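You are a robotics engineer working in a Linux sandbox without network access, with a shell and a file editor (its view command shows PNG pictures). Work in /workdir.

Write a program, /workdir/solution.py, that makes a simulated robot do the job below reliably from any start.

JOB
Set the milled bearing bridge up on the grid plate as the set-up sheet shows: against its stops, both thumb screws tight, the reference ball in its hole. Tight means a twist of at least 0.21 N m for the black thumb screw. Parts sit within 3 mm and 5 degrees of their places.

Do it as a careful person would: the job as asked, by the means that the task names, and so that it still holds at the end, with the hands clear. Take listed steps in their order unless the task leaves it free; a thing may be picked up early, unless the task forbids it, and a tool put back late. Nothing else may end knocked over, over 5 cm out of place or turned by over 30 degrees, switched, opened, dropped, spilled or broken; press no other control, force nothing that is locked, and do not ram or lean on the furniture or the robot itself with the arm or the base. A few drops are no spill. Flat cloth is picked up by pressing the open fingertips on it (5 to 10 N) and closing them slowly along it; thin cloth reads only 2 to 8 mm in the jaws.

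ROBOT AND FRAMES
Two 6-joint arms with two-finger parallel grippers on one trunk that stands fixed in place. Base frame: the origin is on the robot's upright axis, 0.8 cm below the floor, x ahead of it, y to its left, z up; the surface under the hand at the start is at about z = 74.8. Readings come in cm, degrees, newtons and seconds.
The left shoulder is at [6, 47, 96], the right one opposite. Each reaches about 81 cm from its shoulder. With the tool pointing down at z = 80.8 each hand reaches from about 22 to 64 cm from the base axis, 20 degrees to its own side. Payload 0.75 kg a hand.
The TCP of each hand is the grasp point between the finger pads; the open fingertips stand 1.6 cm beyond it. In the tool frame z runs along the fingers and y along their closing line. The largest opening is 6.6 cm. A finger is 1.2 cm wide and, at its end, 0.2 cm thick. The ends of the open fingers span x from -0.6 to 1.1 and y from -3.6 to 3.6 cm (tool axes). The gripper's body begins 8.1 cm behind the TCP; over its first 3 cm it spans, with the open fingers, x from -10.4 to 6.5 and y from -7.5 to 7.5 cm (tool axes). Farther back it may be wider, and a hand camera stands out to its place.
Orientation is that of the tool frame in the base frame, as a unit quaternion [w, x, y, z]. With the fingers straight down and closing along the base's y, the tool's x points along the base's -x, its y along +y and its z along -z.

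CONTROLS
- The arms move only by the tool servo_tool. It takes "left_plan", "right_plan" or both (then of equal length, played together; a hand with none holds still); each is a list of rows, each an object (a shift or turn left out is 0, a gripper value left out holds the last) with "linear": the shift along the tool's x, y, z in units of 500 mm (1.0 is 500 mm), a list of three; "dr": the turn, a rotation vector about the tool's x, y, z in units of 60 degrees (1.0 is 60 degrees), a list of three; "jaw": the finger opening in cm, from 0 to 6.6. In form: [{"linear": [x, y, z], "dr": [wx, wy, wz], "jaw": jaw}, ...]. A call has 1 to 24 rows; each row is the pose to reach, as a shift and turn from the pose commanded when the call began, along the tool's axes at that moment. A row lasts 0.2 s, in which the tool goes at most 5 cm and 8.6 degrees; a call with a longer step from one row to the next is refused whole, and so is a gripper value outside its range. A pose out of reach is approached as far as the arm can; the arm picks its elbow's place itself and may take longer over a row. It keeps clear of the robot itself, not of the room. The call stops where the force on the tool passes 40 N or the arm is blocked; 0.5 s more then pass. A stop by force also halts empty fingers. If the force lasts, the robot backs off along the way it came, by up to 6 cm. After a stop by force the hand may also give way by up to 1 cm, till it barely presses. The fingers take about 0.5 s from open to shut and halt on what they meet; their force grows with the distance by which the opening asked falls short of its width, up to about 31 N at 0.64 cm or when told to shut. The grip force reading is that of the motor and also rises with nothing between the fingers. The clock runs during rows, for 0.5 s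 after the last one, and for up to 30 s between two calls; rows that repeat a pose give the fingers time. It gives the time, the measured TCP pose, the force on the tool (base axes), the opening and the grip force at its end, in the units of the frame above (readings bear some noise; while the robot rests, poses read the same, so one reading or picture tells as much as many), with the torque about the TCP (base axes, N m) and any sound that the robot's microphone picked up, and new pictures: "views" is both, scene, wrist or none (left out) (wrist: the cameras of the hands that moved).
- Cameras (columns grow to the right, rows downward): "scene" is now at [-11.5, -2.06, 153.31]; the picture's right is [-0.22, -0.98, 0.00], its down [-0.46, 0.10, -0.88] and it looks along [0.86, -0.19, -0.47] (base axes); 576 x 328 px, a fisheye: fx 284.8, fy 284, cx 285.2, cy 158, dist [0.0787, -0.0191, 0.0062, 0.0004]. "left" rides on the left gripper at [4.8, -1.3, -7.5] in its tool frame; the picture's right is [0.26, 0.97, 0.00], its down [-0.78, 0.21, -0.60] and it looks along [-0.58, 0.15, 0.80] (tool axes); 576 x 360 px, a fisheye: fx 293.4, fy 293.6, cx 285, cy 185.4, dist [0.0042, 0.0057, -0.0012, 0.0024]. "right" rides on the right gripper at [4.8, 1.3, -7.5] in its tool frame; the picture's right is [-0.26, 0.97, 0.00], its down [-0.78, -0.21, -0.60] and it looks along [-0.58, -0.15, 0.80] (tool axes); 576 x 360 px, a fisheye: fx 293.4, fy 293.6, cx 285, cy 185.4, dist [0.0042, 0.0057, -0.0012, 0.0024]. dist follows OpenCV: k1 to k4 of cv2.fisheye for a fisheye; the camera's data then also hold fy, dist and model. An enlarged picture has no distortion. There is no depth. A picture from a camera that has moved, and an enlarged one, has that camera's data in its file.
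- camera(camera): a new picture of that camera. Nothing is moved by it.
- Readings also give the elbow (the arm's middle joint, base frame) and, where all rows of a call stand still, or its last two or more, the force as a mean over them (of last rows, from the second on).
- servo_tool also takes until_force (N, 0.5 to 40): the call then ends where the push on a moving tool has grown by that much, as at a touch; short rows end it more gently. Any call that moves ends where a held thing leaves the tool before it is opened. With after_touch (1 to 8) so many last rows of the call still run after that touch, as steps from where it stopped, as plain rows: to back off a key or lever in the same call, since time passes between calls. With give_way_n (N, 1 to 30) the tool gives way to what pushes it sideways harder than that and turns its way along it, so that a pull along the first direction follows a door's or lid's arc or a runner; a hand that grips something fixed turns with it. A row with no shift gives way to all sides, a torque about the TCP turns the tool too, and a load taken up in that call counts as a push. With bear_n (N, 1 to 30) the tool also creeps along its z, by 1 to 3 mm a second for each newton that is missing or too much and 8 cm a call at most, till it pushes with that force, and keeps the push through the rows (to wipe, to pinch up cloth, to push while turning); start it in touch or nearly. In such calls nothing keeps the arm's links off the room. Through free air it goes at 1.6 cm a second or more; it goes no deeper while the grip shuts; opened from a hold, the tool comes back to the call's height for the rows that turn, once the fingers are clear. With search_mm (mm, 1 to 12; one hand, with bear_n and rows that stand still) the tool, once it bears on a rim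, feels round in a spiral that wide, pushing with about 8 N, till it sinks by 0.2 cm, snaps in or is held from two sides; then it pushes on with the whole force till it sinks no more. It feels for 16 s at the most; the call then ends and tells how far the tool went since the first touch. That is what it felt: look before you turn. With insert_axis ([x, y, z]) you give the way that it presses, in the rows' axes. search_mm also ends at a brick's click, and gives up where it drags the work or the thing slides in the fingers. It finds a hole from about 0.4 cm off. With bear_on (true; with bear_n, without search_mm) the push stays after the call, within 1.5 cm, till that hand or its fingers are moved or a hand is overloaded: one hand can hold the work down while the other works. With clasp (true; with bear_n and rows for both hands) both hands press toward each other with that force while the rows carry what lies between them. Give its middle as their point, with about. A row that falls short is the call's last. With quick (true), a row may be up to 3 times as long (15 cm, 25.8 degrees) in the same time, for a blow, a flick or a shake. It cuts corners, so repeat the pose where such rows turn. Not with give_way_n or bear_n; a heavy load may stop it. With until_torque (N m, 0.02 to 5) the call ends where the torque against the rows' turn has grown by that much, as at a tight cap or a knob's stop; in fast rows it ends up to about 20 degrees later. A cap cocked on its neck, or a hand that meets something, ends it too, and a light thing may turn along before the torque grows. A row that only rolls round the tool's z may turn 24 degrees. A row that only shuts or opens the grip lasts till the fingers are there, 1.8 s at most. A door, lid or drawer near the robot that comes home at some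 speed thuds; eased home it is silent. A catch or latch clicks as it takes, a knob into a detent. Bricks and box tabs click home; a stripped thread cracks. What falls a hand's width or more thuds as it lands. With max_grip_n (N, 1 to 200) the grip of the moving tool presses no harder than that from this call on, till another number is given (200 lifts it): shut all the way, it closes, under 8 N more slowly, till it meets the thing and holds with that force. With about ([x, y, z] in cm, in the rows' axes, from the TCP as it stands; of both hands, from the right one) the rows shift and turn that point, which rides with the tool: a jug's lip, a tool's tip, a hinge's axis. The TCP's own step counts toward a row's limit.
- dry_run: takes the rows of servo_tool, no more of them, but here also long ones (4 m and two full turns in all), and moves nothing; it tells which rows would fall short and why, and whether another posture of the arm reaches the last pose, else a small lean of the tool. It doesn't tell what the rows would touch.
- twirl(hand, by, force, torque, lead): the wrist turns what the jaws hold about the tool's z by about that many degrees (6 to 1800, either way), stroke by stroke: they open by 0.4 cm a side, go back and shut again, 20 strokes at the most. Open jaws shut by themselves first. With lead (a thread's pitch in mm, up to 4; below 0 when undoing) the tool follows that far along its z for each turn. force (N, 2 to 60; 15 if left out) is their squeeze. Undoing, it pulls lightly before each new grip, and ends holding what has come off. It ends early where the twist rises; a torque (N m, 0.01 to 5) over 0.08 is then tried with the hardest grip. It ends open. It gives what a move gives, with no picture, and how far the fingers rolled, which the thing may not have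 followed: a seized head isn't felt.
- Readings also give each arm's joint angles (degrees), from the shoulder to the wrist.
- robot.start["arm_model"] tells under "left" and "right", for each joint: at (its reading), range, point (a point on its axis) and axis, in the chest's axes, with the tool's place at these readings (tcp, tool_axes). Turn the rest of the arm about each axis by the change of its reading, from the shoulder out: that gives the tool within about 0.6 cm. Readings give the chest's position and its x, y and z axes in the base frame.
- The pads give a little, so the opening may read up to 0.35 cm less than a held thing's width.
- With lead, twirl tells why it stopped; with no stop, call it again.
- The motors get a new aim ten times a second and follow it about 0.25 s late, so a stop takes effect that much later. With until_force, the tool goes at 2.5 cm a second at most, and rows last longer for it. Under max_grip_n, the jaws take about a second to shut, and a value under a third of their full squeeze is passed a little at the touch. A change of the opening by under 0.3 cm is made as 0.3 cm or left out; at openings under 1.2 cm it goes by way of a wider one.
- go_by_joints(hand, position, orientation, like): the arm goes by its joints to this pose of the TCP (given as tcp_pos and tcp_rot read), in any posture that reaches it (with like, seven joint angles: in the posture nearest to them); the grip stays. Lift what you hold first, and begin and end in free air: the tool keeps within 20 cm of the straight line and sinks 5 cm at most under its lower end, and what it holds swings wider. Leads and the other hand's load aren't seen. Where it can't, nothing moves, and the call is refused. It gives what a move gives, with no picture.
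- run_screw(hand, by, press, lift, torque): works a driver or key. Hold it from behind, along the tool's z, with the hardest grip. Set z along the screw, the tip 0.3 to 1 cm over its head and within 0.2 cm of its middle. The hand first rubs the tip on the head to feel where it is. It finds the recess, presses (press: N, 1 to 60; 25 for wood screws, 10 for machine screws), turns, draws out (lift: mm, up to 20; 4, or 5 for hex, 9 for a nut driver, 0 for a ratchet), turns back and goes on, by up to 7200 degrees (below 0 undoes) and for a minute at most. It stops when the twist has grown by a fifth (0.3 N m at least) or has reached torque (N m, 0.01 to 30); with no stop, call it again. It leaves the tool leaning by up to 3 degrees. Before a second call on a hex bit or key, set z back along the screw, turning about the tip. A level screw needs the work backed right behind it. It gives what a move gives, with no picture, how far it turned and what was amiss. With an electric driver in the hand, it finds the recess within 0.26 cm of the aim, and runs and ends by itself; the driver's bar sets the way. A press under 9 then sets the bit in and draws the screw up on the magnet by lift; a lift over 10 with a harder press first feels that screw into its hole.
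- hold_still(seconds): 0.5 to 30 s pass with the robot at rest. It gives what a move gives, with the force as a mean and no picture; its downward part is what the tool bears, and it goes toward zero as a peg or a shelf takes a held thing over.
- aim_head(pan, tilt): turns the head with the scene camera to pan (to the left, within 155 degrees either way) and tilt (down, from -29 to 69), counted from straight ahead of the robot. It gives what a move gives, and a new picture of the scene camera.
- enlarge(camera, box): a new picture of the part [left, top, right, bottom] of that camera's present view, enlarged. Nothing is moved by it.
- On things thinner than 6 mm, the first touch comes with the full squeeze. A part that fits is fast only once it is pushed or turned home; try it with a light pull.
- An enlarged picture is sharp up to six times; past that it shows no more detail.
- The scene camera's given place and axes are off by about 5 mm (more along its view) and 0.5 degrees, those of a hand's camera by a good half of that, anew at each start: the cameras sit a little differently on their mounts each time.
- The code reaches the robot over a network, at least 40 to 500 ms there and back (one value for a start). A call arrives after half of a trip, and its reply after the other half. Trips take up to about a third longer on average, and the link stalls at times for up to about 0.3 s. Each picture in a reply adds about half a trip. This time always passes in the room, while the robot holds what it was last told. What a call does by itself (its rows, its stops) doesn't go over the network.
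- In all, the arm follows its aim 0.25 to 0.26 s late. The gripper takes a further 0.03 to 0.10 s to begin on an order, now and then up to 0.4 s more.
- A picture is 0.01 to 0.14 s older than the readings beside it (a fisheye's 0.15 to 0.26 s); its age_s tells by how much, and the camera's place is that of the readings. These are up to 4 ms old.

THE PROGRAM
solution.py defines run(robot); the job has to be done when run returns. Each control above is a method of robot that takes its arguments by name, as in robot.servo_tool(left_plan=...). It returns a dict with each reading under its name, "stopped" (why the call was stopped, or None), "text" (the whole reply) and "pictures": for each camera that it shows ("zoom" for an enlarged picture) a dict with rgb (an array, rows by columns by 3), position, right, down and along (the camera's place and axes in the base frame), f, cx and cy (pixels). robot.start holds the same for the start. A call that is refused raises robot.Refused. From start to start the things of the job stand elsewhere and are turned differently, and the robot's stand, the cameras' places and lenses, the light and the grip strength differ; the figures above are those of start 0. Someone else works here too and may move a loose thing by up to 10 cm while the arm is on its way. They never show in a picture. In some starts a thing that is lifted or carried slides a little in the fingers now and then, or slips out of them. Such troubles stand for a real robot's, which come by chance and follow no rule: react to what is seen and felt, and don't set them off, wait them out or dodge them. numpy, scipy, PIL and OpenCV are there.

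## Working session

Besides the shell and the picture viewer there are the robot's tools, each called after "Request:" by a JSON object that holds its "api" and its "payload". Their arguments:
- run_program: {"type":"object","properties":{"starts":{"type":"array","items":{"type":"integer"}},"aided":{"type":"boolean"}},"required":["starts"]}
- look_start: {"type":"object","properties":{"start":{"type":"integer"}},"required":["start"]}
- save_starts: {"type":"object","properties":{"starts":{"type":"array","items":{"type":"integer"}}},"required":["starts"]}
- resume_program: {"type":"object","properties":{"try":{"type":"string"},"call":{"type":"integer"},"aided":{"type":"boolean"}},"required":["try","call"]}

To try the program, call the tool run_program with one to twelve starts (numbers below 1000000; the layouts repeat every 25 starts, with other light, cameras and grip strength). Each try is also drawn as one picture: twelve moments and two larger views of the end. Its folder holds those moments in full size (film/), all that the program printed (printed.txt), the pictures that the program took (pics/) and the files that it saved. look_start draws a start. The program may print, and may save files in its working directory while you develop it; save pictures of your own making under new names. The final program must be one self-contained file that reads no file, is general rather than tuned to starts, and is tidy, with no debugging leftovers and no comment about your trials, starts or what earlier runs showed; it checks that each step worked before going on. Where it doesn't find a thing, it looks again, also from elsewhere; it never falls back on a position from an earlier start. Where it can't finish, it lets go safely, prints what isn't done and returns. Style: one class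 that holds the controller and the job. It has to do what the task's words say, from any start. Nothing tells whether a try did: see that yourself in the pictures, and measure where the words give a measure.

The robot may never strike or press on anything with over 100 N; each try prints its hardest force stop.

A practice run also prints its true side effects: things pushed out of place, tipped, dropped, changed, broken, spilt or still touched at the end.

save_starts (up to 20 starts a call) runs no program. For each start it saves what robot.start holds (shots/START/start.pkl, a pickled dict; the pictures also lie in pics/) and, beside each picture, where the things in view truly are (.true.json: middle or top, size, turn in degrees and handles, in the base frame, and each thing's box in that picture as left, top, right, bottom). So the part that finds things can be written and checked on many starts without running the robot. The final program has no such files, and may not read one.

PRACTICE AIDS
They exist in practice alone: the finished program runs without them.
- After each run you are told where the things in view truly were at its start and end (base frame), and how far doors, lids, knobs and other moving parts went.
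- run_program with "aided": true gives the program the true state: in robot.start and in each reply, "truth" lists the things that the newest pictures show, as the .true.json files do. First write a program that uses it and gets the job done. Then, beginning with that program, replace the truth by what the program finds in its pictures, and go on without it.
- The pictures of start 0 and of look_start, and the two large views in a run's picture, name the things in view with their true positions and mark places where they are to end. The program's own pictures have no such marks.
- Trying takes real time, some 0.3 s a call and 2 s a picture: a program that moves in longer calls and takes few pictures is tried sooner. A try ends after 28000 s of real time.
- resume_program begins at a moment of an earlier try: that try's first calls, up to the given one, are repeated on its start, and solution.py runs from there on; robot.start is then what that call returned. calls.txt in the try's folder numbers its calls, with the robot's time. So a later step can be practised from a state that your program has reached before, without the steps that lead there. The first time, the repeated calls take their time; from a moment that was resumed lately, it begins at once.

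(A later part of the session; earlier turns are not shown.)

```bash
cd /workdir && sed -n 405,535p runs/048_start34/trace.txt | cut -c1-170 | grep -v 'find ' | awk 'NR<60 || NR%4==0'; grep -A32 'TURN right' runs/048_start200/trace.txt | cut -c1-120
```

```text
  #584 dip 0.72 [ 0.06  0.01 -0.84] tip [10.52 -0.11 -0.89] gap 1.91 F [-4. 15. -4.]
  #585 sink [-0.04  0.07  0.08] gap 1.91 F [ 0. -0.  1.]
  #586 jaws 3.4 [ 0.04  0.01 -0.03] gap 3.42 F [  4. -10.   0.]
   fit[65] spot clamp pose [10.48  0.    0.04] d [-0.02 -0.01  0.05] [0.2 0.1 0.1] merit 0.79
CHECKPOINT 8 call 588 t 1229.7
#588 TAKE screw right tilt 52 width 2.8 cost 2.0 [35.   5.7  3.4  0.   0.   0.1]
   fit[66] spot screw pose [34.93  5.64  3.35] d [-0.12 -0.07 -0.05] [ 0.3 -0.1 -0.8] merit 0.73
  #592 settle [0.13 0.03 0.05] turn [0.1 0.2 0.1] q [ 11.  48.  73. -65.  33.  90.] gap 4.23 F [-1. -4. -0.]
  #593 sink [ 0.05 -0.03 -0.1 ] gap 4.23 F [-0. -3. -2.]
  #594 jaws 0 [-0.2   0.07  0.11] gap 2.67 F [-1.  5. -0.]
   !!#595 servo_tool stopped in row 10 (right hand): the held thing left the tool; the comm []
#595 TROUBLE RuntimeError: the right arm was stopped: stopped in row 10 (right hand): the held thing left the tool; the commanded pose is now the measured one
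  #596 jaws 4.2 [-0.01  0.05  0.06] gap 4.18 F [1. 1. 1.]
  #600 found scene screw 2s [35.1  5.7  3.3 -2.   0.3  1.2] [34.2 -1.1  4.6 -2.2  2.3 -1.9]
   fit[72] confirm screw pose [35.06  5.54  3.29] d [-0.06 -0.16 -0.03] [0.  0.5 2.4] merit 0.77
#603 TAKE screw right tilt 52 width 2.8 cost 2.7 [35.1  5.5  3.3 -2.   0.8  3.6]
   fit[73] spot screw pose [35.03  5.6   3.35] d [-0.02  0.09  0.05] [ 1.  -0.3 -0.4] merit 0.67
   fit[74] spot screw pose [35.04  5.63  3.34] d [-0.02  0.13  0.04] [ 1.5 -0.2 -1.4] merit 0.63
   fit[75] spot screw pose [35.    5.58  3.36] d [-0.03 -0.01  0.02] [ 0.2  0.4 -0.2] merit 0.66
  #606 settle [ 0.11 -0.08 -0.31] turn [-0.3  0.2  0.1] q [ 10.  46.  75. -63.  29.  85.] gap 4.18 F [ 1.  1. -0.]
  #607 sink [0.08 0.01 0.04] gap 4.18 F [-1.  6. -1.]
  #608 jaws 0 [-0.32  0.01  0.05] gap 2.67 F [-1.  4. -1.]
   !!#609 servo_tool stopped in row 12 (right hand): the force on the tool passed its limit []
#609 TROUBLE RuntimeError: the right arm was stopped: stopped in row 12 (right hand): the force on the tool passed its limit at 40 N (the readings are from after the stop
  #610 jaws 4.2 [-0.05  0.06  0.04] gap 4.15 F [-2.  6. -1.]
  #614 found scene screw 2s [35.   5.7  3.3 -2.1  0.4 -0.3] [34.2 -1.1  4.6 -2.2  2.2 -1.6]
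   fit[81] confirm screw pose [34.93  5.43  3.32] d [-0.11 -0.33  0.03] [-1.1  0.1  0.6] merit 0.76
#617 TAKE screw right tilt 45 width 2.8 cost 3.5 [34.9  5.4  3.3 -3.3  0.4  0.3]
   fit[82] spot screw pose [34.92  5.56  3.33] d [-0.02  0.17  0.01] [ 1.7  0.  -0.5] merit 0.74
  #620 settle [ 0.09 -0.11 -0.15] turn [-0.2  0.4 -0.1] q [ 10.  48.  68. -44.  36.  69.] gap 4.15 F [-2.  4. -1.]
  #621 sink [ 0.04 -0.13 -0.1 ] gap 4.15 F [  1. -10.  -1.]
  #622 jaws 0 [-0.    0.11  0.06] gap 2.67 F [-0.  4. -0.]
#623 PUT screw [-7.5  0.   4.2  0.   0.   0. ]
   grid None shift [0. 0. 0.]
   fit[83] hand screw pose [-4.83 -3.24 10.79] d [-0.04  0.24 -0.13] [ 1.3  1.7 -0.1] merit 0.83
   fit[84] hand clamp pose [-10.53  -0.11  -0.04] d [ 0.01 -0.09 -0.08] [-0.1  0.7  0. ] merit 0.76
  #630 settle [0.2  0.04 0.1 ] [-0.04  0.11 -0.  ] turn [0.3 0.2 0.2] q [37. 60. 36.  5. 40. -6.] gap 2.67 F [ 7. -8. -1.]
  #631 dip 0.75 [-0.01 -0.   -0.94] tip [-7.73 -1.39  3.58] gap 2.67 F [-13.  19.  -1.]
  #632 sink [ 0.08 -0.13 -0.28] gap 2.67 F [-2.  3. -3.]
  #634 sink [0.1  0.05 0.12] gap 2.67 F [  9. -14.  -6.]
  #635 jaws 4.2 [ 0.01 -0.03  0.02] gap 4.18 F [ 5. -9. -3.]
   fit[85] spot screw pose [-7.52 -0.12  4.67] d [-0.01 -0.11 -0.03] [ 0.4 -0.4 -0.3] merit 0.74
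#637 TURN right [140.51 112.51] tilt 52
   fit[86] spot screw pose [-7.56 -0.18  4.72] d [-0.06 -0.06  0.06] [ 0.2  0.6 -0.6] merit 0.79
  #640 settle [0.16 0.07 0.06] turn [0.1 0.1 0.2] q [ 33.  61.  44.  32.  25. -39.] gap 4.18 F [  5. -10.   1.]
  #641 sink [-0.04 -0.02 -0.24] gap 4.18 F [-4.  7. -4.]
    #643 stroke 0.22 False turned -27 [ 0.24 -0.09  0.05] 24.2 [(-46.0, 79.6)]
    #646 stroke 0.22 False turned -28 [ 0.3  -0.12  0.17] 23.6 [(-76.0, 79.6)]
    #649 stroke 0.22 False turned -28 [ 0.25 -0.06  0.1 ] 23.7 [(-103.0, 79.6)]
    #652 stroke 0.22 False turned -28 [ 0.28 -0.09  0.15] 24.1 [(-131.0, 79.6)]
    #655 stroke 0.22 False turned -28 [ 0.41 -0.1   0.12] 24.0 [(-164.0, 79.6)]
    #658 stroke 0.22 False turned -28 [ 0.35 -0.03  0.09] 23.7 [(168.0, 79.6)]
    #661 stroke 0.22 False turned -28 [ 0.25 -0.1   0.14] 23.9 [(142.0, 79.6)]
    #664 stroke 0.22 False turned -28 [ 0.29 -0.05  0.16] 23.9 [(111.0, 79.6)]
    #667 stroke 0.22 False turned -28 [0.3 0.  0.1] 23.4 [(81.0, 79.6)]
    #670 stroke 0.22 False turned -29 [ 0.4  -0.07  0.12] 23.8 [(54.0, 79.5)]
    #673 stroke 0.22 False turned -28 [0.28 0.05 0.12] 23.9 [(24.0, 79.5)]
    #676 stroke 0.22 False turned -29 [ 0.1   0.2  -0.03] 24.3 [(-8.0, 79.5)]
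    #679 stroke 0.22 False turned -29 [ 0.3  -0.06  0.17] 23.9 [(-36.0, 79.5)]
    #682 stroke 0.22 False turned -28 [ 0.26 -0.1   0.14] 24.5 [(-63.0, 79.5)]
    #694 stroke 0.22 False turned -28 [ 0.3  -0.17  0.16] 24.2 [(180.0, 79.5)]
    #706 stroke 0.22 False turned -28 [0.38 0.06 0.12] 24.0 [(67.0, 79.4)]
    #718 stroke 0.22 False turned -28 [ 0.33 -0.05  0.08] 24.0 [(-43.0, 79.4)]
    #726 stroke 0.22 False turned -7 [ 0.36 -0.39  0.08] 24.2 [(-92.0, 79.4)]
    #736 stroke 0.22 False turned -29 [ 0.43 -0.07  0.11] 23.3 [(172.0, 79.3)]
    #748 stroke 0.22 False turned -28 [ 0.33 -0.01  0.14] 23.6 [(61.0, 79.3)]
    #760 stroke 0.22 False turned -28 [ 0.25 -0.03  0.12] 24.2 [(-53.0, 79.3)]
    #772 stroke 0.22 False turned -28 [ 0.32 -0.01  0.12] 24.0 [(-165.0, 79.2)]
    #784 stroke 0.22 False turned -28 [0.33 0.   0.11] 24.4 [(82.0, 79.2)]
    #796 stroke 0.22 False turned -28 [ 0.38 -0.01  0.32] 24.7 [(-34.0, 79.1)]
    #802 stroke 0.22 False turned -7 [ 0.34 -0.08  0.32] 24.0 [(-44.0, 79.1)]
    #808 stroke 0.22 False turned -7 [0.35 0.   0.3 ] 23.5 [(-47.0, 79.1)]
    #814 stroke 0.22 False turned -7 [ 0.28 -0.21  0.45] 24.8 [(-50.0, 79.1)]
    #823 stroke 0.22 True turned -6 [ 0.02 -0.03  0.03] 23.9 [(-53.0, 79.1)]
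    #834 stroke 0.22 False turned -7 [0.05 0.39 0.37] 23.9 [(-56.0, 79.1)]
#495 TURN right [150.51  80.51] tilt 38
   fit[63] spot screw pose [ 7.5  -0.07  4.68] d [ 0.03 -0.06  0.01] [-1.  -1.2 -0.3] merit 0.72
  #499 settle [0.33 0.34 0.28] [-0.07 -0.   -0.  ] turn [ 0.1  0.7 -0. ] q [ 34.  66.  29.  26.  60. -49.] gap 4.18 F [ 
  #500 sink [0.19 0.1  0.11] gap 4.18 F [-6. 15.  0.]
    #502 stroke 0.22 False turned -70 [0.45 0.09 0.14] 30.6 [(-112.0, 78.4)]
    #505 stroke 0.22 False turned -71 [0.47 0.17 0.15] 31.0 [(172.0, 78.4)]
    #508 stroke 0.22 False turned -71 [0.44 0.16 0.15] 31.1 [(95.0, 78.4)]
    #511 stroke 0.22 False turned -70 [0.4  0.05 0.11] 30.8 [(20.0, 78.4)]
    #514 stroke 0.22 False turned -70 [0.47 0.15 0.14] 31.2 [(-57.0, 78.3)]
    #517 stroke 0.22 False turned -70 [0.4  0.15 0.14] 31.1 [(-133.0, 78.3)]
    #520 stroke 0.22 False turned -70 [0.39 0.15 0.13] 30.6 [(150.0, 78.3)]
    #523 stroke 0.22 False turned -70 [0.38 0.13 0.11] 31.5 [(73.0, 78.3)]
    #526 stroke 0.22 False turned -70 [0.44 0.13 0.14] 31.7 [(-3.0, 78.2)]
    #529 stroke 0.22 False turned -70 [0.42 0.14 0.12] 30.7 [(-82.0, 78.2)]
    #532 stroke 0.22 False turned -70 [0.42 0.08 0.17] 31.0 [(-160.0, 78.2)]
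    #535 stroke 0.22 False turned -71 [ 0.07  0.5  -0.14] 31.4 [(126.0, 78.1)]
    #538 stroke 0.22 False turned -70 [ 0.44 -0.02  0.07] 31.2 [(49.0, 78.1)]
    #541 stroke 0.22 False turned -71 [0.52 0.03 0.11] 30.9 [(-28.0, 78.1)]
    #544 stroke 0.22 False turned -71 [0.52 0.18 0.15] 30.4 [(-106.0, 78.1)]
    #547 stroke 0.22 False turned -71 [0.48 0.19 0.13] 31.3 [(176.0, 78.0)]
    #550 stroke 0.22 False turned -70 [ 0.51 -0.04  0.17] 30.9 [(99.0, 78.0)]
    #553 stroke 0.22 False turned -70 [ 0.41 -0.09  0.12] 31.3 [(21.0, 78.0)]
    #556 stroke 0.22 False turned -70 [0.52 0.12 0.31] 30.9 [(-55.0, 78.0)]
    #559 stroke 0.22 False turned -7 [0.   0.47 0.34] 31.1 [(-58.0, 78.0)]
   !!#562 servo_tool stopped in row 5 (right hand): the torque grew by the amount asked; th []
    #562 stroke 0.44 True turned -30 [ 0.1  -0.34 -0.21] 31.0 [(-73.0, 78.0)]
  #563 jaws 4.2 [-0.03 -0.01  0.01] gap 4.25 F [-4.  9. -0.]
    #567 stroke 0.44 False turned -69 [0.34 0.02 0.33] 30.7 [(-80.0, 78.0)]
    #570 stroke 0.22 False turned -6 [0.02 0.26 0.35] 30.7 [(-81.0, 78.0)]
    #573 stroke 0.44 False turned -68 [0.25 0.02 0.44] 30.2 [(-85.0, 78.0)]
   !!#576 servo_tool stopped in row 4 (right hand): the torque grew by the amount asked; th []
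    #576 stroke 0.44 True turned -21 [ 0.21 -0.28 -0.19] 30.9 [(-87.0, 78.0)]
  #577 jaws 4.2 [ 0.01  0.03 -0.02] gap 4.25 F [-5. 12. -1.]
```

```bash
cd /workdir && sed -n 350,400p runs/048_start34/trace.txt | cut -c1-190 | grep -v 'find '; ls -d runs/*_start9 runs/*_start34 runs/*_start109 runs/*_start209; for d in runs/*_start9 runs/*_start34 runs/*_start109 runs/*_start209; do echo == $d $(tail -1 $d/calls.txt); [ -f $d/trace.txt ] && grep -E 'TAKE clamp|PUT clamp|TROUBLE|TURN|TAKE screw' $d/trace.txt | cut -c1-100 | tail -16; done 2>/dev/null | tail -70
```

```text
   grid None shift [0. 0. 0.]
   fit[52] hand clamp pose [-10.57   0.03   2.3 ] d [-0.1   0.05 -0.11] [ 0.8  0.3 -0.1] merit 0.67
   fit[53] hand clamp pose [-10.66   0.15   2.59] d [-0.17  0.07  0.05] [ 3.   2.5 -1.5] merit 0.69
   fit[54] hand clamp pose [-10.67   0.15   2.6 ] d [-0.07  0.03  0.17] [ 2.3  2.3 -1.1] merit 0.69
  #511 settle [-0.11  0.02  0.  ] [ 0.03 -0.03 -0.04] turn [-0.1 -0.  -0.2] q [ 33.  63.  51.  80.  19. -90.] gap 1.91 F [-2.  3. -2.]
  #512 dip 0.76 [-0.   -0.06 -0.54] tip [-10.57   0.07  -0.11] gap 1.91 F [-5.  6. -4.]
  #513 dip 0.56 [ 0.04  0.   -0.11] tip [-10.55   0.05  -0.22] gap 1.91 F [-1.  3. -3.]
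  #514 settle [ 0.06 -0.03 -0.18] turn [-0.1  0.1  0.1] q [ 33.  63.  52.  81.  19. -90.] gap 1.91 F [-4.  6. -6.]
  #515 dip 0.86 [ 0.01 -0.13 -0.79] tip [-10.42  -0.1   -0.23] gap 1.91 F [-5.  8. -6.]
  #516 dip 0.47 [-0.03 -0.06 -0.18] tip [-10.47  -0.19  -0.41] gap 1.91 F [-1.  1.  0.]
  #517 sink [-0.32  0.18  0.62] gap 1.91 F [-6. 11. -4.]
  #518 jaws 3.4 [ 0.09 -0.02 -0.18] gap 3.42 F [-3.  4. -3.]
   fit[55] spot clamp pose [-10.54   0.06   0.36] d [-0.05 -0.01  0.31] [ 0.3  1.2 -2. ] merit 0.32
   fit[56] spot clamp pose [-10.63  -0.21   0.44] d [-0.21 -0.04  0.64] [-5.8 -2.5 -0.1] merit 0.76
#520 TAKE clamp left tilt 58 width 6.3 cost 3.6 [-10.6  -0.2   0.4  -4.9  -4.2 -35.1]
   fit[57] spot clamp pose [-10.51  -0.04   0.33] d [ 0.09  0.16 -0.08] [ 0.2 -1.1 -0. ] merit 0.82
  #531 settle [ 0.13 -0.05 -0.24] [-0.09 -0.06 -0.12] [-0.17  0.06  0.08] [-0.09 -0.01 -0.03] turn [-0.1 -0.1 -0.3] q [-38.  63.  45.   0.  18.  -8.] gap 6.58 F [-11. -14.   0.]
  #532 sink [0.13 0.07 0.34] gap 6.58 F [11. 13. -2.]
  #533 jaws 0 [-0.04  0.02 -0.01] gap 6.21 F [13. 16.  1.]
#534 PUT clamp [-10.5   0.    0.    0.    0.  -25. ]
   grid None shift [0. 0. 0.]
   fit[58] hand clamp pose [-10.44   0.1    2.47] d [ 0.02  0.12 -0.04] [ 0.7  0.2 -0. ] merit 0.82
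  #539 settle [ 0.16 -0.04 -0.15] [-0.07 -0.05  0.03] turn [-0.   0.1 -0. ] q [-43.  67.  39.  41.  25. -49.] gap 6.21 F [ 8.  7. -3.]
  #540 dip 0.71 [-0.02 -0.16 -0.92] tip [-10.51  -0.03  -0.55] gap 6.21 F [12. 10. -2.]
  #541 sink [0.03 0.13 0.17] gap 6.21 F [ 8.  6. -3.]
  #542 jaws 6.6 [-0.02  0.02  0.05] gap 6.61 F [-2. -1.  1.]
   fit[59] spot clamp pose [-10.52  -0.02   0.01] d [0.01 0.04 0.01] [ 0.9 -0.2  2.4] merit 0.82
CHECKPOINT 7 call 544 t 1136.5
#544 TAKE clamp right tilt 30 width 6.3 cost 1.8 [21.5  5.8 -0.3  0.   0.  -0.3]
   fit[60] spot clamp pose [21.4   5.58 -0.25] d [-0.05 -0.18  0.03] [0.6 0.  0.4] merit 0.79
  #552 settle [ 0.17 -0.03 -0.07] [-0.03 -0.    0.05] turn [ 0.1 -0.   0.2] q [14. 53. 56. -8. 40. 18.] gap 6.61 F [  2. -12.  -2.]
  #553 sink [-0.   -0.03  0.1 ] gap 6.61 F [ 2. -7. -2.]
  #554 jaws 0 [-0.01  0.    0.  ] gap 6.21 F [-2.  5.  1.]
#555 PUT clamp [10.5 -6.   0.   0.   0.  60. ]
   grid (6, 0.47) shift [ 0.08 -0.03  0.1 ]
   fit[61] hand clamp pose [10.66 -6.23  2.28] d [ 0.   -0.03 -0.02] [-0.2 -0.1  0.2] merit 0.79
  #560 settle [ 0.06 -0.01 -0.04] turn [-0.  -0.   0.2] q [ 18.  45.  70.  30.  43. -58.] gap 6.21 F [ 1. -0. -0.]
  #561 dip 0.96 [ 0.04  0.05 -0.44] tip [10.48 -5.76  0.01] gap 6.21 F [ 2. -6.  0.]
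  #562 dip 0.84 [ 0.07  0.01 -0.03] tip [10.52 -5.77 -0.  ] gap 6.21 F [-1.  5.  4.]
  #564 settle [-0.12  0.1   0.03] [-0.05  0.   -0.06] turn [ 0.2  0.  -0.1] q [ 18.  45.  70.  30.  44. -59.] gap 6.21 F [  3. -12.  -2.]
  #565 dip 0.99 [ 0.01 -0.08 -0.77] tip [10.57 -6.1  -0.29] gap 6.21 F [ 2. -4. -1.]
  #566 dip 0.55 [ 0.17 -0.02 -0.53] tip [10.76 -6.18 -0.81] gap 6.21 F [  4. -10.  -2.]
  #567 sink [-0.01  0.06  0.05] gap 6.21 F [  3. -10.  -2.]
  #568 jaws 6.6 [-0.   -0.02  0.1 ] gap 6.61 F [ 1. -2. -0.]
   fit[62] spot clamp pose [10.59 -6.06  0.15] d [ 0.18 -0.   -0.  ] [-3.   2.4 -0.8] merit 0.79
#570 TAKE clamp right tilt 38 width 2.0 cost 1.1 [10.6 -6.1  0.2 -1.4  3.8 59.2]
   fit[63] spot clamp pose [10.39 -6.07  0.16] d [-0.18 -0.02  0.01] [-0.2 -0.5 -1. ] merit 0.77
  #574 settle [ 0.07 -0.01 -0.04] turn [-0.1  0.2 -0.1] q [ 35.  50.  62. -35.  57.  82.] gap 3.39 F [  7. -10.  -1.]
  #575 sink [0.07 0.07 0.08] gap 3.39 F [ 3. -3. -2.]
  #576 jaws 0 [-0.02  0.01  0.02] gap 1.94 F [ 1. -2.  1.]
#577 PUT clamp [ 10.5   0.    0.    0.    0.  165. ]
runs/008_start9
runs/024_start9
runs/028_start34
runs/029_start209
runs/048_start34
== runs/008_start9 72 196.8 s servo_tool
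== runs/024_start9 617 1614.6 s enlarge
#110 TROUBLE RuntimeError: the support did not go down into its place
#216 TAKE clamp right tilt 30 width 2.0 cost 0.1 [21.5  0.3 -0.3  0.   0.  -0.2]
#222 PUT clamp [ -1.5  -6.    0.    0.    0.  -75. ]
#232 TAKE clamp left tilt 45 width 6.3 cost 1.8 [ -1.4  -6.1   0.    1.4   0.9 -75.6]
#245 PUT clamp [-10.5   0.    0.    0.    0.    0. ]
#255 TAKE clamp right tilt 18 width 6.3 cost 1.0 [21.4  5.7 -0.3  0.   0.  -0.4]
#267 PUT clamp [10.5 -6.   0.   0.   0.  60. ]
#276 TAKE clamp right tilt 30 width 2.0 cost 0.1 [10.5 -6.1  0.1 -0.2  1.8 60.2]
#283 PUT clamp [ 10.5   0.    0.    0.    0.  180. ]
#292 TAKE screw right tilt 45 width 2.8 cost 0.8 [35.   5.7  3.4  0.   0.  -0.7]
#308 TROUBLE RuntimeError: the screw did not go down into its place
#319 TAKE screw left tilt 38 width 2.8 cost 0.4 [-4.6 -5.6  3.4 -3.9 -1.9  0.1]
#340 TURN left [78.61 22.61] tilt 38
#461 TAKE screw right tilt 30 width 2.8 cost 0.1 [35.   0.3  3.4  0.   0.   0.4]
#482 TURN right [156.76  86.76] tilt 30
== runs/028_start34 794 1595.6 s camera
#184 TROUBLE RuntimeError: the support did not enter its hole
#325 TAKE clamp right tilt 58 width 6.3 cost 3.6 [21.4  0.4 -0.3  0.   0.  -0.1]
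#334 PUT clamp [-10.5   0.    0.    0.    0.   25. ]
#345 TAKE clamp right tilt 30 width 6.3 cost 1.8 [21.4  5.8 -0.3  0.   0.  -0.6]
#355 PUT clamp [ 10.5  -6.    0.    0.    0.  -60. ]
#366 TAKE clamp right tilt 30 width 6.3 cost 1.8 [ 10.6  -6.1  -0.1   0.7  -0.4 -60. ]
#375 PUT clamp [ 10.5   0.    0.    0.    0.  180. ]
#387 TAKE screw right tilt 52 width 2.8 cost 2.0 [35.   0.3  3.4  0.   0.  -0.5]
#408 TURN right [140.51 112.51] tilt 52
#613 TAKE screw right tilt 30 width 2.8 cost 0.8 [35.   5.7  3.4  0.   0.   0.6]
#633 TURN right [151.02  81.02] tilt 30
== runs/048_start34 990 1982.6 s go_by_joints
#504 TROUBLE RuntimeError: the clamp did not enter its hole
#506 PUT clamp [-10.5   0.    0.    0.    0.  -35. ]
#520 TAKE clamp left tilt 58 width 6.3 cost 3.6 [-10.6  -0.2   0.4  -4.9  -4.2 -35.1]
#534 PUT clamp [-10.5   0.    0.    0.    0.  -25. ]
#544 TAKE clamp right tilt 30 width 6.3 cost 1.8 [21.5  5.8 -0.3  0.   0.  -0.3]
#555 PUT clamp [10.5 -6.   0.   0.   0.  60. ]
#570 TAKE clamp right tilt 38 width 2.0 cost 1.1 [10.6 -6.1  0.2 -1.4  3.8 59.2]
#577 PUT clamp [ 10.5   0.    0.    0.    0.  165. ]
#588 TAKE screw right tilt 52 width 2.8 cost 2.0 [35.   5.7  3.4  0.   0.   0.1]
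#595 TROUBLE RuntimeError: the right arm was stopped: stopped in row 10 (right hand): the held thing
#603 TAKE screw right tilt 52 width 2.8 cost 2.7 [35.1  5.5  3.3 -2.   0.8  3.6]
#609 TROUBLE RuntimeError: the right arm was stopped: stopped in row 12 (right hand): the force on t
#617 TAKE screw right tilt 45 width 2.8 cost 3.5 [34.9  5.4  3.3 -3.3  0.4  0.3]
#637 TURN right [140.51 112.51] tilt 52
#837 TAKE screw right tilt 30 width 2.8 cost 0.8 [35.   0.3  3.4  0.   0.  -0.3]
#857 TURN right [151.01  81.01] tilt 30
== runs/*_start109
== runs/029_start209 535 1188.5 s camera
#218 TAKE clamp right tilt 30 width 6.3 cost 1.8 [21.5  5.7 -0.3  0.   0.  -0.2]
#227 PUT clamp [-10.5   0.    0.    0.    0.    0. ]
#237 TAKE clamp right tilt 18 width 2.0 cost 0.7 [21.5  0.3 -0.3  0.   0.   0.2]
#244 PUT clamp [ 10.5   0.    0.    0.    0.  180. ]
#256 TAKE screw right tilt 30 width 2.8 cost 0.8 [35.1  0.3  3.4  0.   0.  -0.1]
#278 TURN right [166.61  96.61] tilt 30
#377 TAKE screw right tilt 18 width 2.8 cost 0.7 [35.1  5.7  3.4  0.   0.  -0.3]
#396 TURN right [162.33  92.33] tilt 18ls: cannot access 'runs/*_start109': No such file or directory
```

```bash
cd /workdir && cat dev/src/00_head.py dev/src/10_geom.py dev/src/20_shapes.py dev/src/45_grips.py
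```

```text
"""Sets the bearing bridge up on the grid plate, as the set-up sheet shows.

Lengths are in cm and angles in degrees. Poses are 4 x 4 matrices in the plate's frame: origin in the
middle of the hole grid on the plate's top, x from column A to H, y from row 1 to 5, z up.
"""
from itertools import product
from types import SimpleNamespace as Record

import cv2
import numpy as np
from scipy.optimize import least_squares
from scipy.spatial import ConvexHull
from scipy.spatial.transform import Rotation


# ---------------------------------------------------------------- poses

def rot(axis, angle):
    """Rotation matrix about x, y or z; an array of angles gives an array of matrices."""
    angle = np.radians(angle)
    k = "xyz".index(axis)
    i, j = (k + 1) % 3, (k + 2) % 3
    R = np.zeros(np.shape(angle) + (3, 3))
    R[..., k, k] = 1
    R[..., i, i] = R[..., j, j] = np.cos(angle)
    R[..., j, i] = np.sin(angle)
    R[..., i, j] = -R[..., j, i]
    return R


def frame(place=(0, 0, 0), R=np.eye(3)):
    T = np.zeros(np.broadcast_shapes(np.shape(place)[:-1], R.shape[:-2]) + (4, 4))
    T[..., :3, :3], T[..., :3, 3], T[..., 3, 3] = R, place, 1
    return T


def inverse(T):
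    return np.linalg.inv(T)


def at(T, points):
    """Where points, given in the frame T, lie; with an array of frames, for each of them."""
    shift = T[:3, 3] if T.ndim == 2 else T[..., None, :3, 3]
    return np.asarray(points, float) @ np.swapaxes(T[..., :3, :3], -1, -2) + shift


def turn_vector(R):
    return Rotation.from_matrix(R).as_rotvec(degrees=True)


def nudge(numbers):
    """The pose that shifts by the first three numbers and turns by the last three; six() undoes it."""
    return frame(numbers[:3], Rotation.from_rotvec(np.array(numbers[3:], float), degrees=True).as_matrix())


def six(T):
    return np.concatenate([T[..., :3, 3], turn_vector(T[..., :3, :3])], -1)


def length(v):
    return np.linalg.norm(v, axis=-1)


def unit(v):
    return v / (length(v)[..., None] + 1e-12)


def wrap(angle):
    return (angle + 180) % 360 - 180


def bearing(v):
    return np.degrees(np.arctan2(v[..., 1], v[..., 0]))


def lean(T):
    return np.degrees(np.arccos(np.clip(T[2, 2], -1, 1)))


def raised(T, height):
    return frame([0, 0, height]) @ T


def pointing(heading, tilt):
    """Tool orientation: fingers tilted from straight down toward the heading, closing line level."""
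    return rot("z", heading) @ rot("y", -np.asarray(tilt)) @ np.diag([-1.0, 1, -1])


def eased(count):
    """A column of fractions up to 1 that sets off and arrives gently."""
    return (1 - np.cos(np.linspace(0, np.pi, count + 1)[1:, None])) / 2


def between(A, B, step, turn):
    """Poses on the straight way from A (left out) to B."""
    shift, swing = B[:3, 3] - A[:3, 3], turn_vector(B[:3, :3] @ A[:3, :3].T)
    part = eased(int(max(length(shift) / step, length(swing) / turn)) + 2)
    return frame(A[:3, 3] + part * shift, Rotation.from_rotvec(part * swing, degrees=True).as_matrix() @ A[:3, :3])


# ---------------------------------------------------------------- the arms

UPPER_ARM = np.array([5.955, 0, 30.0])
FOREARM, HAND = 30.0, 19.974
FLANGE = np.array([[0, 0, 1.0], [0, 1, 0], [-1, 0, 0]])
LOWEST_AIM = np.array([-173, -100, 17, -173, -103, -173])
HIGHEST_AIM = np.array([173, 69.3, 176, 173, 124, 173])
FOLDED, SWUNG_BACK = np.array([[60.0, -30, 118, 0, 90, 0], [125, 35, 55, 0, 80, 0]])
STRAIN = -2.7                       # the least comfort that is put up with where there is no other way
OPEN = 6.6
SHOULDER = np.array([0, 1.0, 0, 0, 0, 0])
UP = np.array([0, 0, 1.0])
GIVE = np.array([0.6, 0.3, 0.3, 2.0, 1.0, 2.0])          # degrees that a joint yields per N m


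def forward(q):
    """Tool pose, counted from the shoulder, at the joint angles q."""
    R = rot("z", q[..., 0]) @ rot("y", q[..., 1])
    place = R @ UPPER_ARM
    R = R @ rot("y", q[..., 2] - 90)
    place = place + R[..., 0] * FOREARM
    R = R @ rot("x", q[..., 3]) @ rot("y", q[..., 4]) @ rot("x", q[..., 5])
    return frame(place + R[..., 0] * HAND, R @ FLANGE)


def backward(T):
    """Joint angles (elbow up, wrist bent down) for a tool pose, or for as far toward it as the arm reaches."""
    wrist = T[..., :3, 3] - T[..., :3, 2] * HAND
    upper, span = length(UPPER_ARM), np.clip(length(wrist), 10, 60.47)
    crank = np.degrees(np.arctan2(UPPER_ARM[0], UPPER_ARM[2]))
    rise = np.arcsin(unit(wrist)[..., 2]) + np.arccos((upper**2 + span**2 - FOREARM**2) / (2 * upper * span))
    bend = np.arccos((upper**2 + FOREARM**2 - span**2) / (2 * upper * FOREARM))
    waist, shoulder, elbow = bearing(wrist), 90 - crank - np.degrees(rise), 180 + crank - np.degrees(bend)
    M = rot("y", 90 - shoulder - elbow) @ rot("z", -waist) @ T[..., :3, :3] @ FLANGE.T
    wrist = [np.arctan2(M[..., 1, 0], -M[..., 2, 0]), np.arccos(np.clip(M[..., 0, 0], -1, 1)),
             np.arctan2(M[..., 0, 1], M[..., 0, 2])]
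    return np.stack([waist, shoulder, elbow, *np.degrees(wrist)], -1)


def weight_torques(q):
    """Torque (N m) with which the arm's own weight turns each joint."""
    upper, slope = rot("y", q[..., 1]), rot("y", q[..., 1] + q[..., 2] - 90)
    roll = slope @ rot("x", q[..., 3])
    hand = np.cross(roll @ rot("y", q[..., 4]) @ rot("x", q[..., 5]) @ [10.4, 0, 1.7], [0, 0, -0.0944])
    elbow = 4.19 * slope[..., 0, 0] + hand[..., 1]
    shoulder = (upper @ [1.153, 0, 6.752])[..., 0] + elbow
    none = np.zeros_like(elbow)
    return np.stack([none, shoulder, elbow, (hand * roll[..., 0]).sum(-1), (hand * roll[..., 1]).sum(-1), none], -1)


def trailing(torques, way):
    """How far each joint comes to rest from its aim, under these torques, after moving that way."""
    sag = np.array([0, 0.135, 0.11, 0.7, 0.25, 0]) * torques
    friction = np.array([0.12, 0.2, 0.17, 0.13, 0.18, 0.12]) + 0.075 * np.abs(torques)
    return sag - way * friction


def aims_along(start, path):
    """Aims that lead the joints along the path, each ahead of its joint by the sag and the friction."""
    path = np.vstack([start, path])
    steps = np.diff(path, axis=0)
    ways = np.clip(steps / (0.08 * np.abs(steps).max(1, keepdims=True) + 1e-6), -1, 1)
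    return path - trailing(weight_torques(path), np.vstack([ways[0], ways]))


def yielding(q, force):
    """How far past the angles q to aim so that the tool pushes with this force (N, along the base's axes)."""
    moves = forward(q[..., None, :] + 0.01 * np.eye(6))[..., :3, 3] - forward(q)[..., None, :3, 3]
    return GIVE * np.degrees(moves @ force)


def comfort(q):
    """Degrees left to the nearest joint limit, the stretched elbow or the straight wrist; below 0 if there are none."""
    return np.minimum(q - [-150, -60, 24, -140, 16, -160], [150, 66, 150, 140, 115, 160] - q).min(-1)


def sweep(start, end):
    """Joint angles that lead evenly from start (left out) to end."""
    poses = forward(np.linspace(start, end, 11))
    steps = inverse(poses[:-1]) @ poses[1:]
    count = max(length(steps[:, :3, 3]).sum() / 2.2, length(turn_vector(steps[:, :3, :3])).sum() / 4.5,
                np.abs(end - start).max() / 8)
    return start + (end - start) * eased(int(count) + 3)


# ---------------------------------------------------------------- shapes

COLOURS = [None, "blue", "red", "yellow", "black"]


def solid(points, colour=None):
    """Convex solid: its planes, and its edges with the normals of the two faces that meet there."""
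    points = np.asarray(points, float)
    hull = ConvexHull(points)
    ends, faces = [], []
    for face, neighbours in enumerate(hull.neighbors):
        for k, other in enumerate(neighbours):
            normals = hull.equations[[face, other], :3]
            if face < other and normals[0] @ normals[1] < 0.9999:
                ends.append(points[np.delete(hull.simplices[face], k)])
                faces.append(normals)
    middle = (points.min(0) + points.max(0)) / 2
    return Record(planes=np.unique(hull.equations.round(5), axis=0), ends=np.array(ends), faces=np.array(faces),
                  corners=points[hull.vertices], middle=middle, radius=length(points - middle).max(),
                  colour=COLOURS.index(colour))


def box(xs, ys, zs, colour=None, bevel=0.0):
    corners = np.array(list(product(xs, ys, zs)), float)
    inward = np.sign(corners.mean(0) - corners) * bevel
    return solid(np.concatenate([corners + inward * way for way in 1 - np.eye(3)]), colour)


def circle(radius, x, y, z, count=32):
    return rot("z", np.arange(count) * 360 / count) @ [radius * 1.002, 0, 0] + [x, y, z]


def turned(profile, colour=None, x=0, y=0):
    """Solid of revolution about an upright axis, from pairs of radius and height."""
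    return solid(np.concatenate([circle(radius, x, y, z) for radius, z in profile]), colour)


def shape(*solids, rings=()):
    """A thing's solids, and the rims (radius, x, y, z) of the holes in its top."""
    corners = np.concatenate([piece.corners for piece in solids])
    skin = np.concatenate([np.linspace(*piece.ends.swapaxes(0, 1), 12).reshape(-1, 3) for piece in solids])
    return Record(solids=solids, rings=rings, corners=corners, middle=(corners.min(0) + corners.max(0)) / 2,
                  skin=skin[np.unique(skin.round(), axis=0, return_index=True)[1]])


def finger(side, gap):
    outline = [(-0.22, 1.6, 0, 0.15), (0.78, 1.6, 0, 0.15), (-2.3, -3.6, 0.52, 2.5), (1.75, -3.6, 0.52, 2.5),
               (-2.95, -5.2, 0.68, 2.75), (2.04, -5.2, 0.68, 2.75)]
    blade = [(x, side * (gap / 2 + y), z) for x, z, *faces in outline for y in faces]
    root = box((-2.95, 2.75), (side * (gap / 2 + 0.6), side * (gap / 2 + 2.8)), (-7.0, -4.0))
    return solid(blade), root


SPIGOT = turned([(0.26, -1.1), (0.39, -0.95), (0.39, 0)])
SHAPES = {
    "support": shape(turned([(0.75, 0), (0.8, 0.05), (0.8, 1.85), (0.72, 2.0)], "blue"), SPIGOT),
    "pin": shape(turned([(0.55, 0), (0.6, 0.05), (0.6, 3.75), (0.45, 4.0)], "red"), SPIGOT),
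    "ball": shape(turned([(1.25 * np.sin(a), 4.7 - 1.25 * np.cos(a)) for a in np.linspace(0.1, 3.04, 16)]),
                  turned([(0.81, 0), (0.81, 1.71)]), turned([(0.81, 1.71), (0.35, 2.62)]),
                  turned([(0.35, 2.3), (0.35, 3.6)]), SPIGOT),
    "clamp": shape(box((-0.9, 5.4), (-1, 1), (3.2, 4.2), "yellow", 0.1),
                   box((-0.9, 0.9), (-1, 1), (0, 3.25), "yellow", 0.05),
                   SPIGOT, rings=[(0.45, 3, 0, 4.08), (0.58, 3, 0, 4.2)]),
    "screw": shape(turned([(1.39, 0.83), (1.39, 2.15)], "black"), turned([(0.78, 0), (0.78, 0.9)], "black"),
                   turned([(0.3, -4.7), (0.39, -4.58), (0.39, 0.1)])),
    "bridge": shape(box((-6.83, 6.83), (-2.87, 2.87), (0, 1.2)), turned([(2.15, 1.2), (2.15, 3.15), (2.07, 3.23)], x=2.07),
                    box((-1.83, 0.3), (-0.37, 0.37), (1.2, 2.22)),
                    rings=[(1.31, 2.07, 0, 3.23), (0.49, -3.02, 1.31, 1.2), (0.49, -3.02, -1.31, 1.2)]),
}
ROUND = ("support", "pin", "ball", "screw")
PLATE = shape(box((-13.3, 13.3), (-8.8, 8.3), (-3, 0)))
SLAB = shape(SHAPES["bridge"].solids[0])
DECK = shape(box((-40, 17.9), (-60.6, 60.6), (76.9, 83)))       # the robot's, in its base frame, as the arms keep off it
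BENCH = -2.05
GROUND = shape(box((-150, 150), (-100, 100), (-20, 0)))
HOLES = {f"{letter}{row + 1}": np.array([3 * (column - 3.5), 3 * (row - 2), 0])
         for column, letter in enumerate("ABCDEFGH") for row in range(5)}
GRID = np.array(list(HOLES.values()))
BORE, CHAMFER = 0.41, 0.1


def body(form, pose=np.eye(4)):
    return Record(shape=form, pose=pose)


def fingers(gap, pose):
    return body(shape(*finger(1, gap), *finger(-1, gap)), pose)


def distance_to(bodies, points, far=3.8):
    """Distance of each point from the nearest body (below 0 inside), cut off at far."""
    flat = points.reshape(-1, 3)
    nearest = np.full(len(flat), far)
    for thing in bodies:
        local = at(inverse(thing.pose), flat)
        for piece in thing.shape.solids:
            near = np.flatnonzero(length(local - piece.middle) < piece.radius + far)
            outside = (local[near] @ piece.planes[:, :3].T + piece.planes[:, 3]).max(1)
            nearest[near] = np.minimum(nearest[near], outside)
    return nearest.reshape(points.shape[:-1])


def hidden_by(bodies, eye, points, margin):
    """Which points the bodies, grown by the margin, hide from the eye."""
    hidden = np.zeros(len(points), bool)
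    for thing in bodies:
        back = inverse(thing.pose)
        start, ends = at(back, eye), at(back, points)
        for piece in thing.shape.solids:
            offset = piece.middle - start
            if (unit(ends - start) @ offset).max() ** 2 < offset @ offset - (piece.radius + 0.2) ** 2:
                continue
            height = piece.planes[:, :3] @ start + piece.planes[:, 3] - margin
            slope = (ends - start) @ piece.planes[:, :3].T
            cut = -height / np.where(np.abs(slope) < 1e-9, 1e-9, slope)
            enter, leave = np.where(slope < 0, cut, 0).max(1), np.where(slope >= 0, cut, 1).min(1)
            hidden |= enter < np.minimum(leave, 1 - 3 * max(margin, 0) / length(ends - start))
    return hidden


def outline(thing, eye, count):
    """Points on the thing's edges that face the eye, in its own frame.

    With each come the edge's direction, the way out of the silhouette (zero on inner edges) and its colour.
    """
    eye = at(inverse(thing.pose), eye)
    edges = []
    for piece in thing.shape.solids:
        facing = np.einsum("efk,ek->ef", piece.faces, eye - piece.ends[:, 0]) > 0
        rim = facing[:, 0] != facing[:, 1]
        keep = rim | facing.all(1) & ((piece.faces[:, 0] * piece.faces[:, 1]).sum(1) < 0.85)
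        edges.append((piece.ends[keep], (piece.faces.sum(1) * rim[:, None])[keep], np.full(keep.sum(), piece.colour)))
    for radius, x, y, z in thing.shape.rings:
        if eye[2] > z + 1:
            ring = circle(radius, x, y, z)
            edges.append((np.stack([ring, np.roll(ring, 1, 0)], 1), np.zeros_like(ring), np.zeros(len(ring), int)))
    ends, out, colours = (np.concatenate(part) for part in zip(*edges))
    spans = ends[:, 1] - ends[:, 0]
    total = np.cumsum(length(spans))
    marks = (np.arange(count) + 0.5) * total[-1] / count
    k = np.searchsorted(total, marks)
    return ends[k, 1] - unit(spans[k]) * (total[k] - marks)[:, None], unit(spans[k]), out[k], colours[k]


# ---------------------------------------------------------------- the set-up sheet, and ways to hold and rest the parts

SHEET = ([("support", hole, frame(HOLES[hole])) for hole in ("C3", "F3", "D2")]
         + [("pin", hole, frame(HOLES[hole])) for hole in ("C4", "F4", "B2")]
         + [("bridge", "the stops", frame([-0.05, -0.5, 2]))]
         + [("clamp", hole, frame(HOLES[hole], rot("z", yaw))) for hole, yaw in (("A3", 0), ("H3", 180))]
         + [("screw", hole, frame(HOLES[hole] + [0, 0, 4.2])) for hole in ("B3", "G3")]
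         + [("ball", "H5", frame(HOLES["H5"]))])
PITCH, THREAD = 0.125, 0.5          # the thumb screws' pitch, and how far they go in by turning
TWIST = 0.22                        # N m that a tight thumb screw has to withstand
BRIDGE_WEIGHT = 1.6                 # N
RACKED = ("support", "pin", "ball")

# Where a part is held: the point, the hand's heading, how far the fingertips pass the point, and the width there.
HOLDS = {"support": [((0, 0, 1.45), 0, 0.9, 1.6)],
         "pin": [((0, 0, 2.9), 0, 1.3, 1.2)],
         "ball": [((0, 0, 4.7), 0, 1.4, 2.4)],
         "screw": [((0, 0, 1.6), 0, 0.9, 2.8)],
         "bridge": [((2.07, 0, 2.6), heading, 1.0, 4.4) for heading in range(0, 360, 10)],
         "clamp": [((1.2, 0, 3.8), 0, 1.1, 2.0), ((1.2, 0, 3.8), 180, 1.1, 2.0),
                   ((2.25, 0, 4.0), 90, 0.45, 6.3), ((2.25, 0, 4.0), 270, 0.45, 6.3)]}
# Roll and pitch in which a part lies still on a flat top.
RESTS = {"support": [(0, 90), (0, 180)], "pin": [(0, 90)], "ball": [(0, 84.6)], "screw": [(0, 79.3), (0, 180)],
         "bridge": [(0, 0)], "clamp": [(90, 0), (-90, 0), (0, 39), (0, -90), (0, 180)]}
# Height of a part's origin in its holder, and in a spare hole of the plate.
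STORED = {"support": -0.3, "pin": -0.3, "ball": -0.3, "clamp": -0.3, "screw": 3.4, "bridge": BENCH}
PLUGGED = {"support": 0, "pin": 0, "ball": 0, "clamp": 0, "screw": 3.3}
TIPS = np.array([0.28, 0, 1.6])     # between the fingertips, in the tool's frame
HEEL = np.array([-0.22, 0, 1.6])    # the corner of the pads with which shut, tilted fingers touch a top


def hand_balls(gap):
    """Balls (x, y, z and radius, in the tool's frame) that stand for the hand at this opening."""
    blade = [(x, gap / 2 + y, 1.6 - back, 0) for back in (0, 0.7, 1.5, 2.5, 3.7, 5.2, 6.8)
             for x in np.linspace(-0.22 - 0.4 * back, 0.78 + 0.19 * back, 2 if back < 1 else 3)
             for y in (0.1 * back, min(0.15 + 0.45 * back, 2.75))]
    housing = [(-0.2, 1.5, -9, 1.9), (-0.2, 4, -9, 1.9), (-0.2, 6.2, -9, 2.0), (5.3, 1.4, -8.25, 1.7),
               (-9.6, 1, -11.3, 2.4), (0, 1.5, -14, 2.4), (0, 1.5, -19, 2.4)]
    half = np.array(blade + housing)
    return np.vstack([half, half * [1, -1, 1, 1]])


def clearance(bodies, tools, balls):
    return (distance_to(bodies, at(tools, balls[..., :3])) - balls[..., 3]).min(-1)


def grip_at(pose, width, cost, play=1.4):
    """A grip: the tool's pose in the part's frame, the part's width there, and how awkward it is."""
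    opening = min(width + play, OPEN)
    return Record(pose=pose, width=width, opening=opening, balls=hand_balls(opening), cost=cost + (opening == OPEN))


def grips_for(kind):
    grips = []
    for (point, heading, reach, width), tilt, side, shallow in product(
            HOLDS[kind], (5, 18, 30, 38, 45, 52, 58, 90, 110, 128, 140), (1, -1), (False, True)):
        pose = frame(point, pointing(heading, side * tilt)) @ frame([0, 0, 0.25 if shallow else reach] - TIPS)
        if clearance([body(SHAPES[kind])], pose, hand_balls(width + 0.3)) > 0.06:
            grips.append(grip_at(pose, width, min((tilt - 22) ** 2 / 700, 2) + 2 * shallow + (side < 0)))
    return grips


def rests(kind, ground, step):
    """The poses, at all yaws, in which a part may lie at the origin of a top at that height."""
    form = SHAPES[kind]
    turns = [rot("z", yaw) @ rot("y", pitch) @ rot("x", roll)
             for roll, pitch in RESTS[kind] for yaw in range(0, 1 if pitch == 180 and kind in ROUND else 360, step)]
    return [frame([*-(R @ form.middle)[:2], ground - (form.corners @ R[2]).min()], R) for R in turns]


def holder(kind, poses):
    """The holder of the parts that are stored at these poses."""
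    pose = poses[0] if kind == "clamp" else frame(poses[0][:3, 3])
    places = at(inverse(pose), np.array(poses)[:, :3, 3])
    xs, ys, _ = zip(places.min(0) - 2.7, places.max(0) + 2.7)
    if kind == "clamp":
        return body(shape(box((xs[0], 7.2), ys, (-3, 0)), box((4.2, 5.55), (ys[0] + 1, ys[1] - 1), (0, 3.2))), pose)
    return body(shape(box(xs, ys, (-7, 0))), pose)


def alike(kind, pose):
    """The poses of a part that cannot be told from this one."""
    return pose @ frame(R=rot("z", np.arange(0, 360 if kind in ROUND else 1, 10)))


def stop_gaps(goal, pose):
    """How far the bridge at this pose stays off each of the pins that it touches at its goal."""
    points = np.array([[-6.85, -2.5, 0.6], [-4.45, 2.9, 0.6], [4.55, 2.9, 0.6]])
    return ((at(inverse(goal) @ pose, points) - points) * [[1, 0, 0], [0, -1, 0], [0, -1, 0]]).sum(1)


def pivot_of(thing, axes=np.eye(3)):
    """A frame at the thing's middle with these axes, given in the thing's frame."""
    return frame(thing.shape.middle, thing.pose[:3, :3].T @ axes)
```

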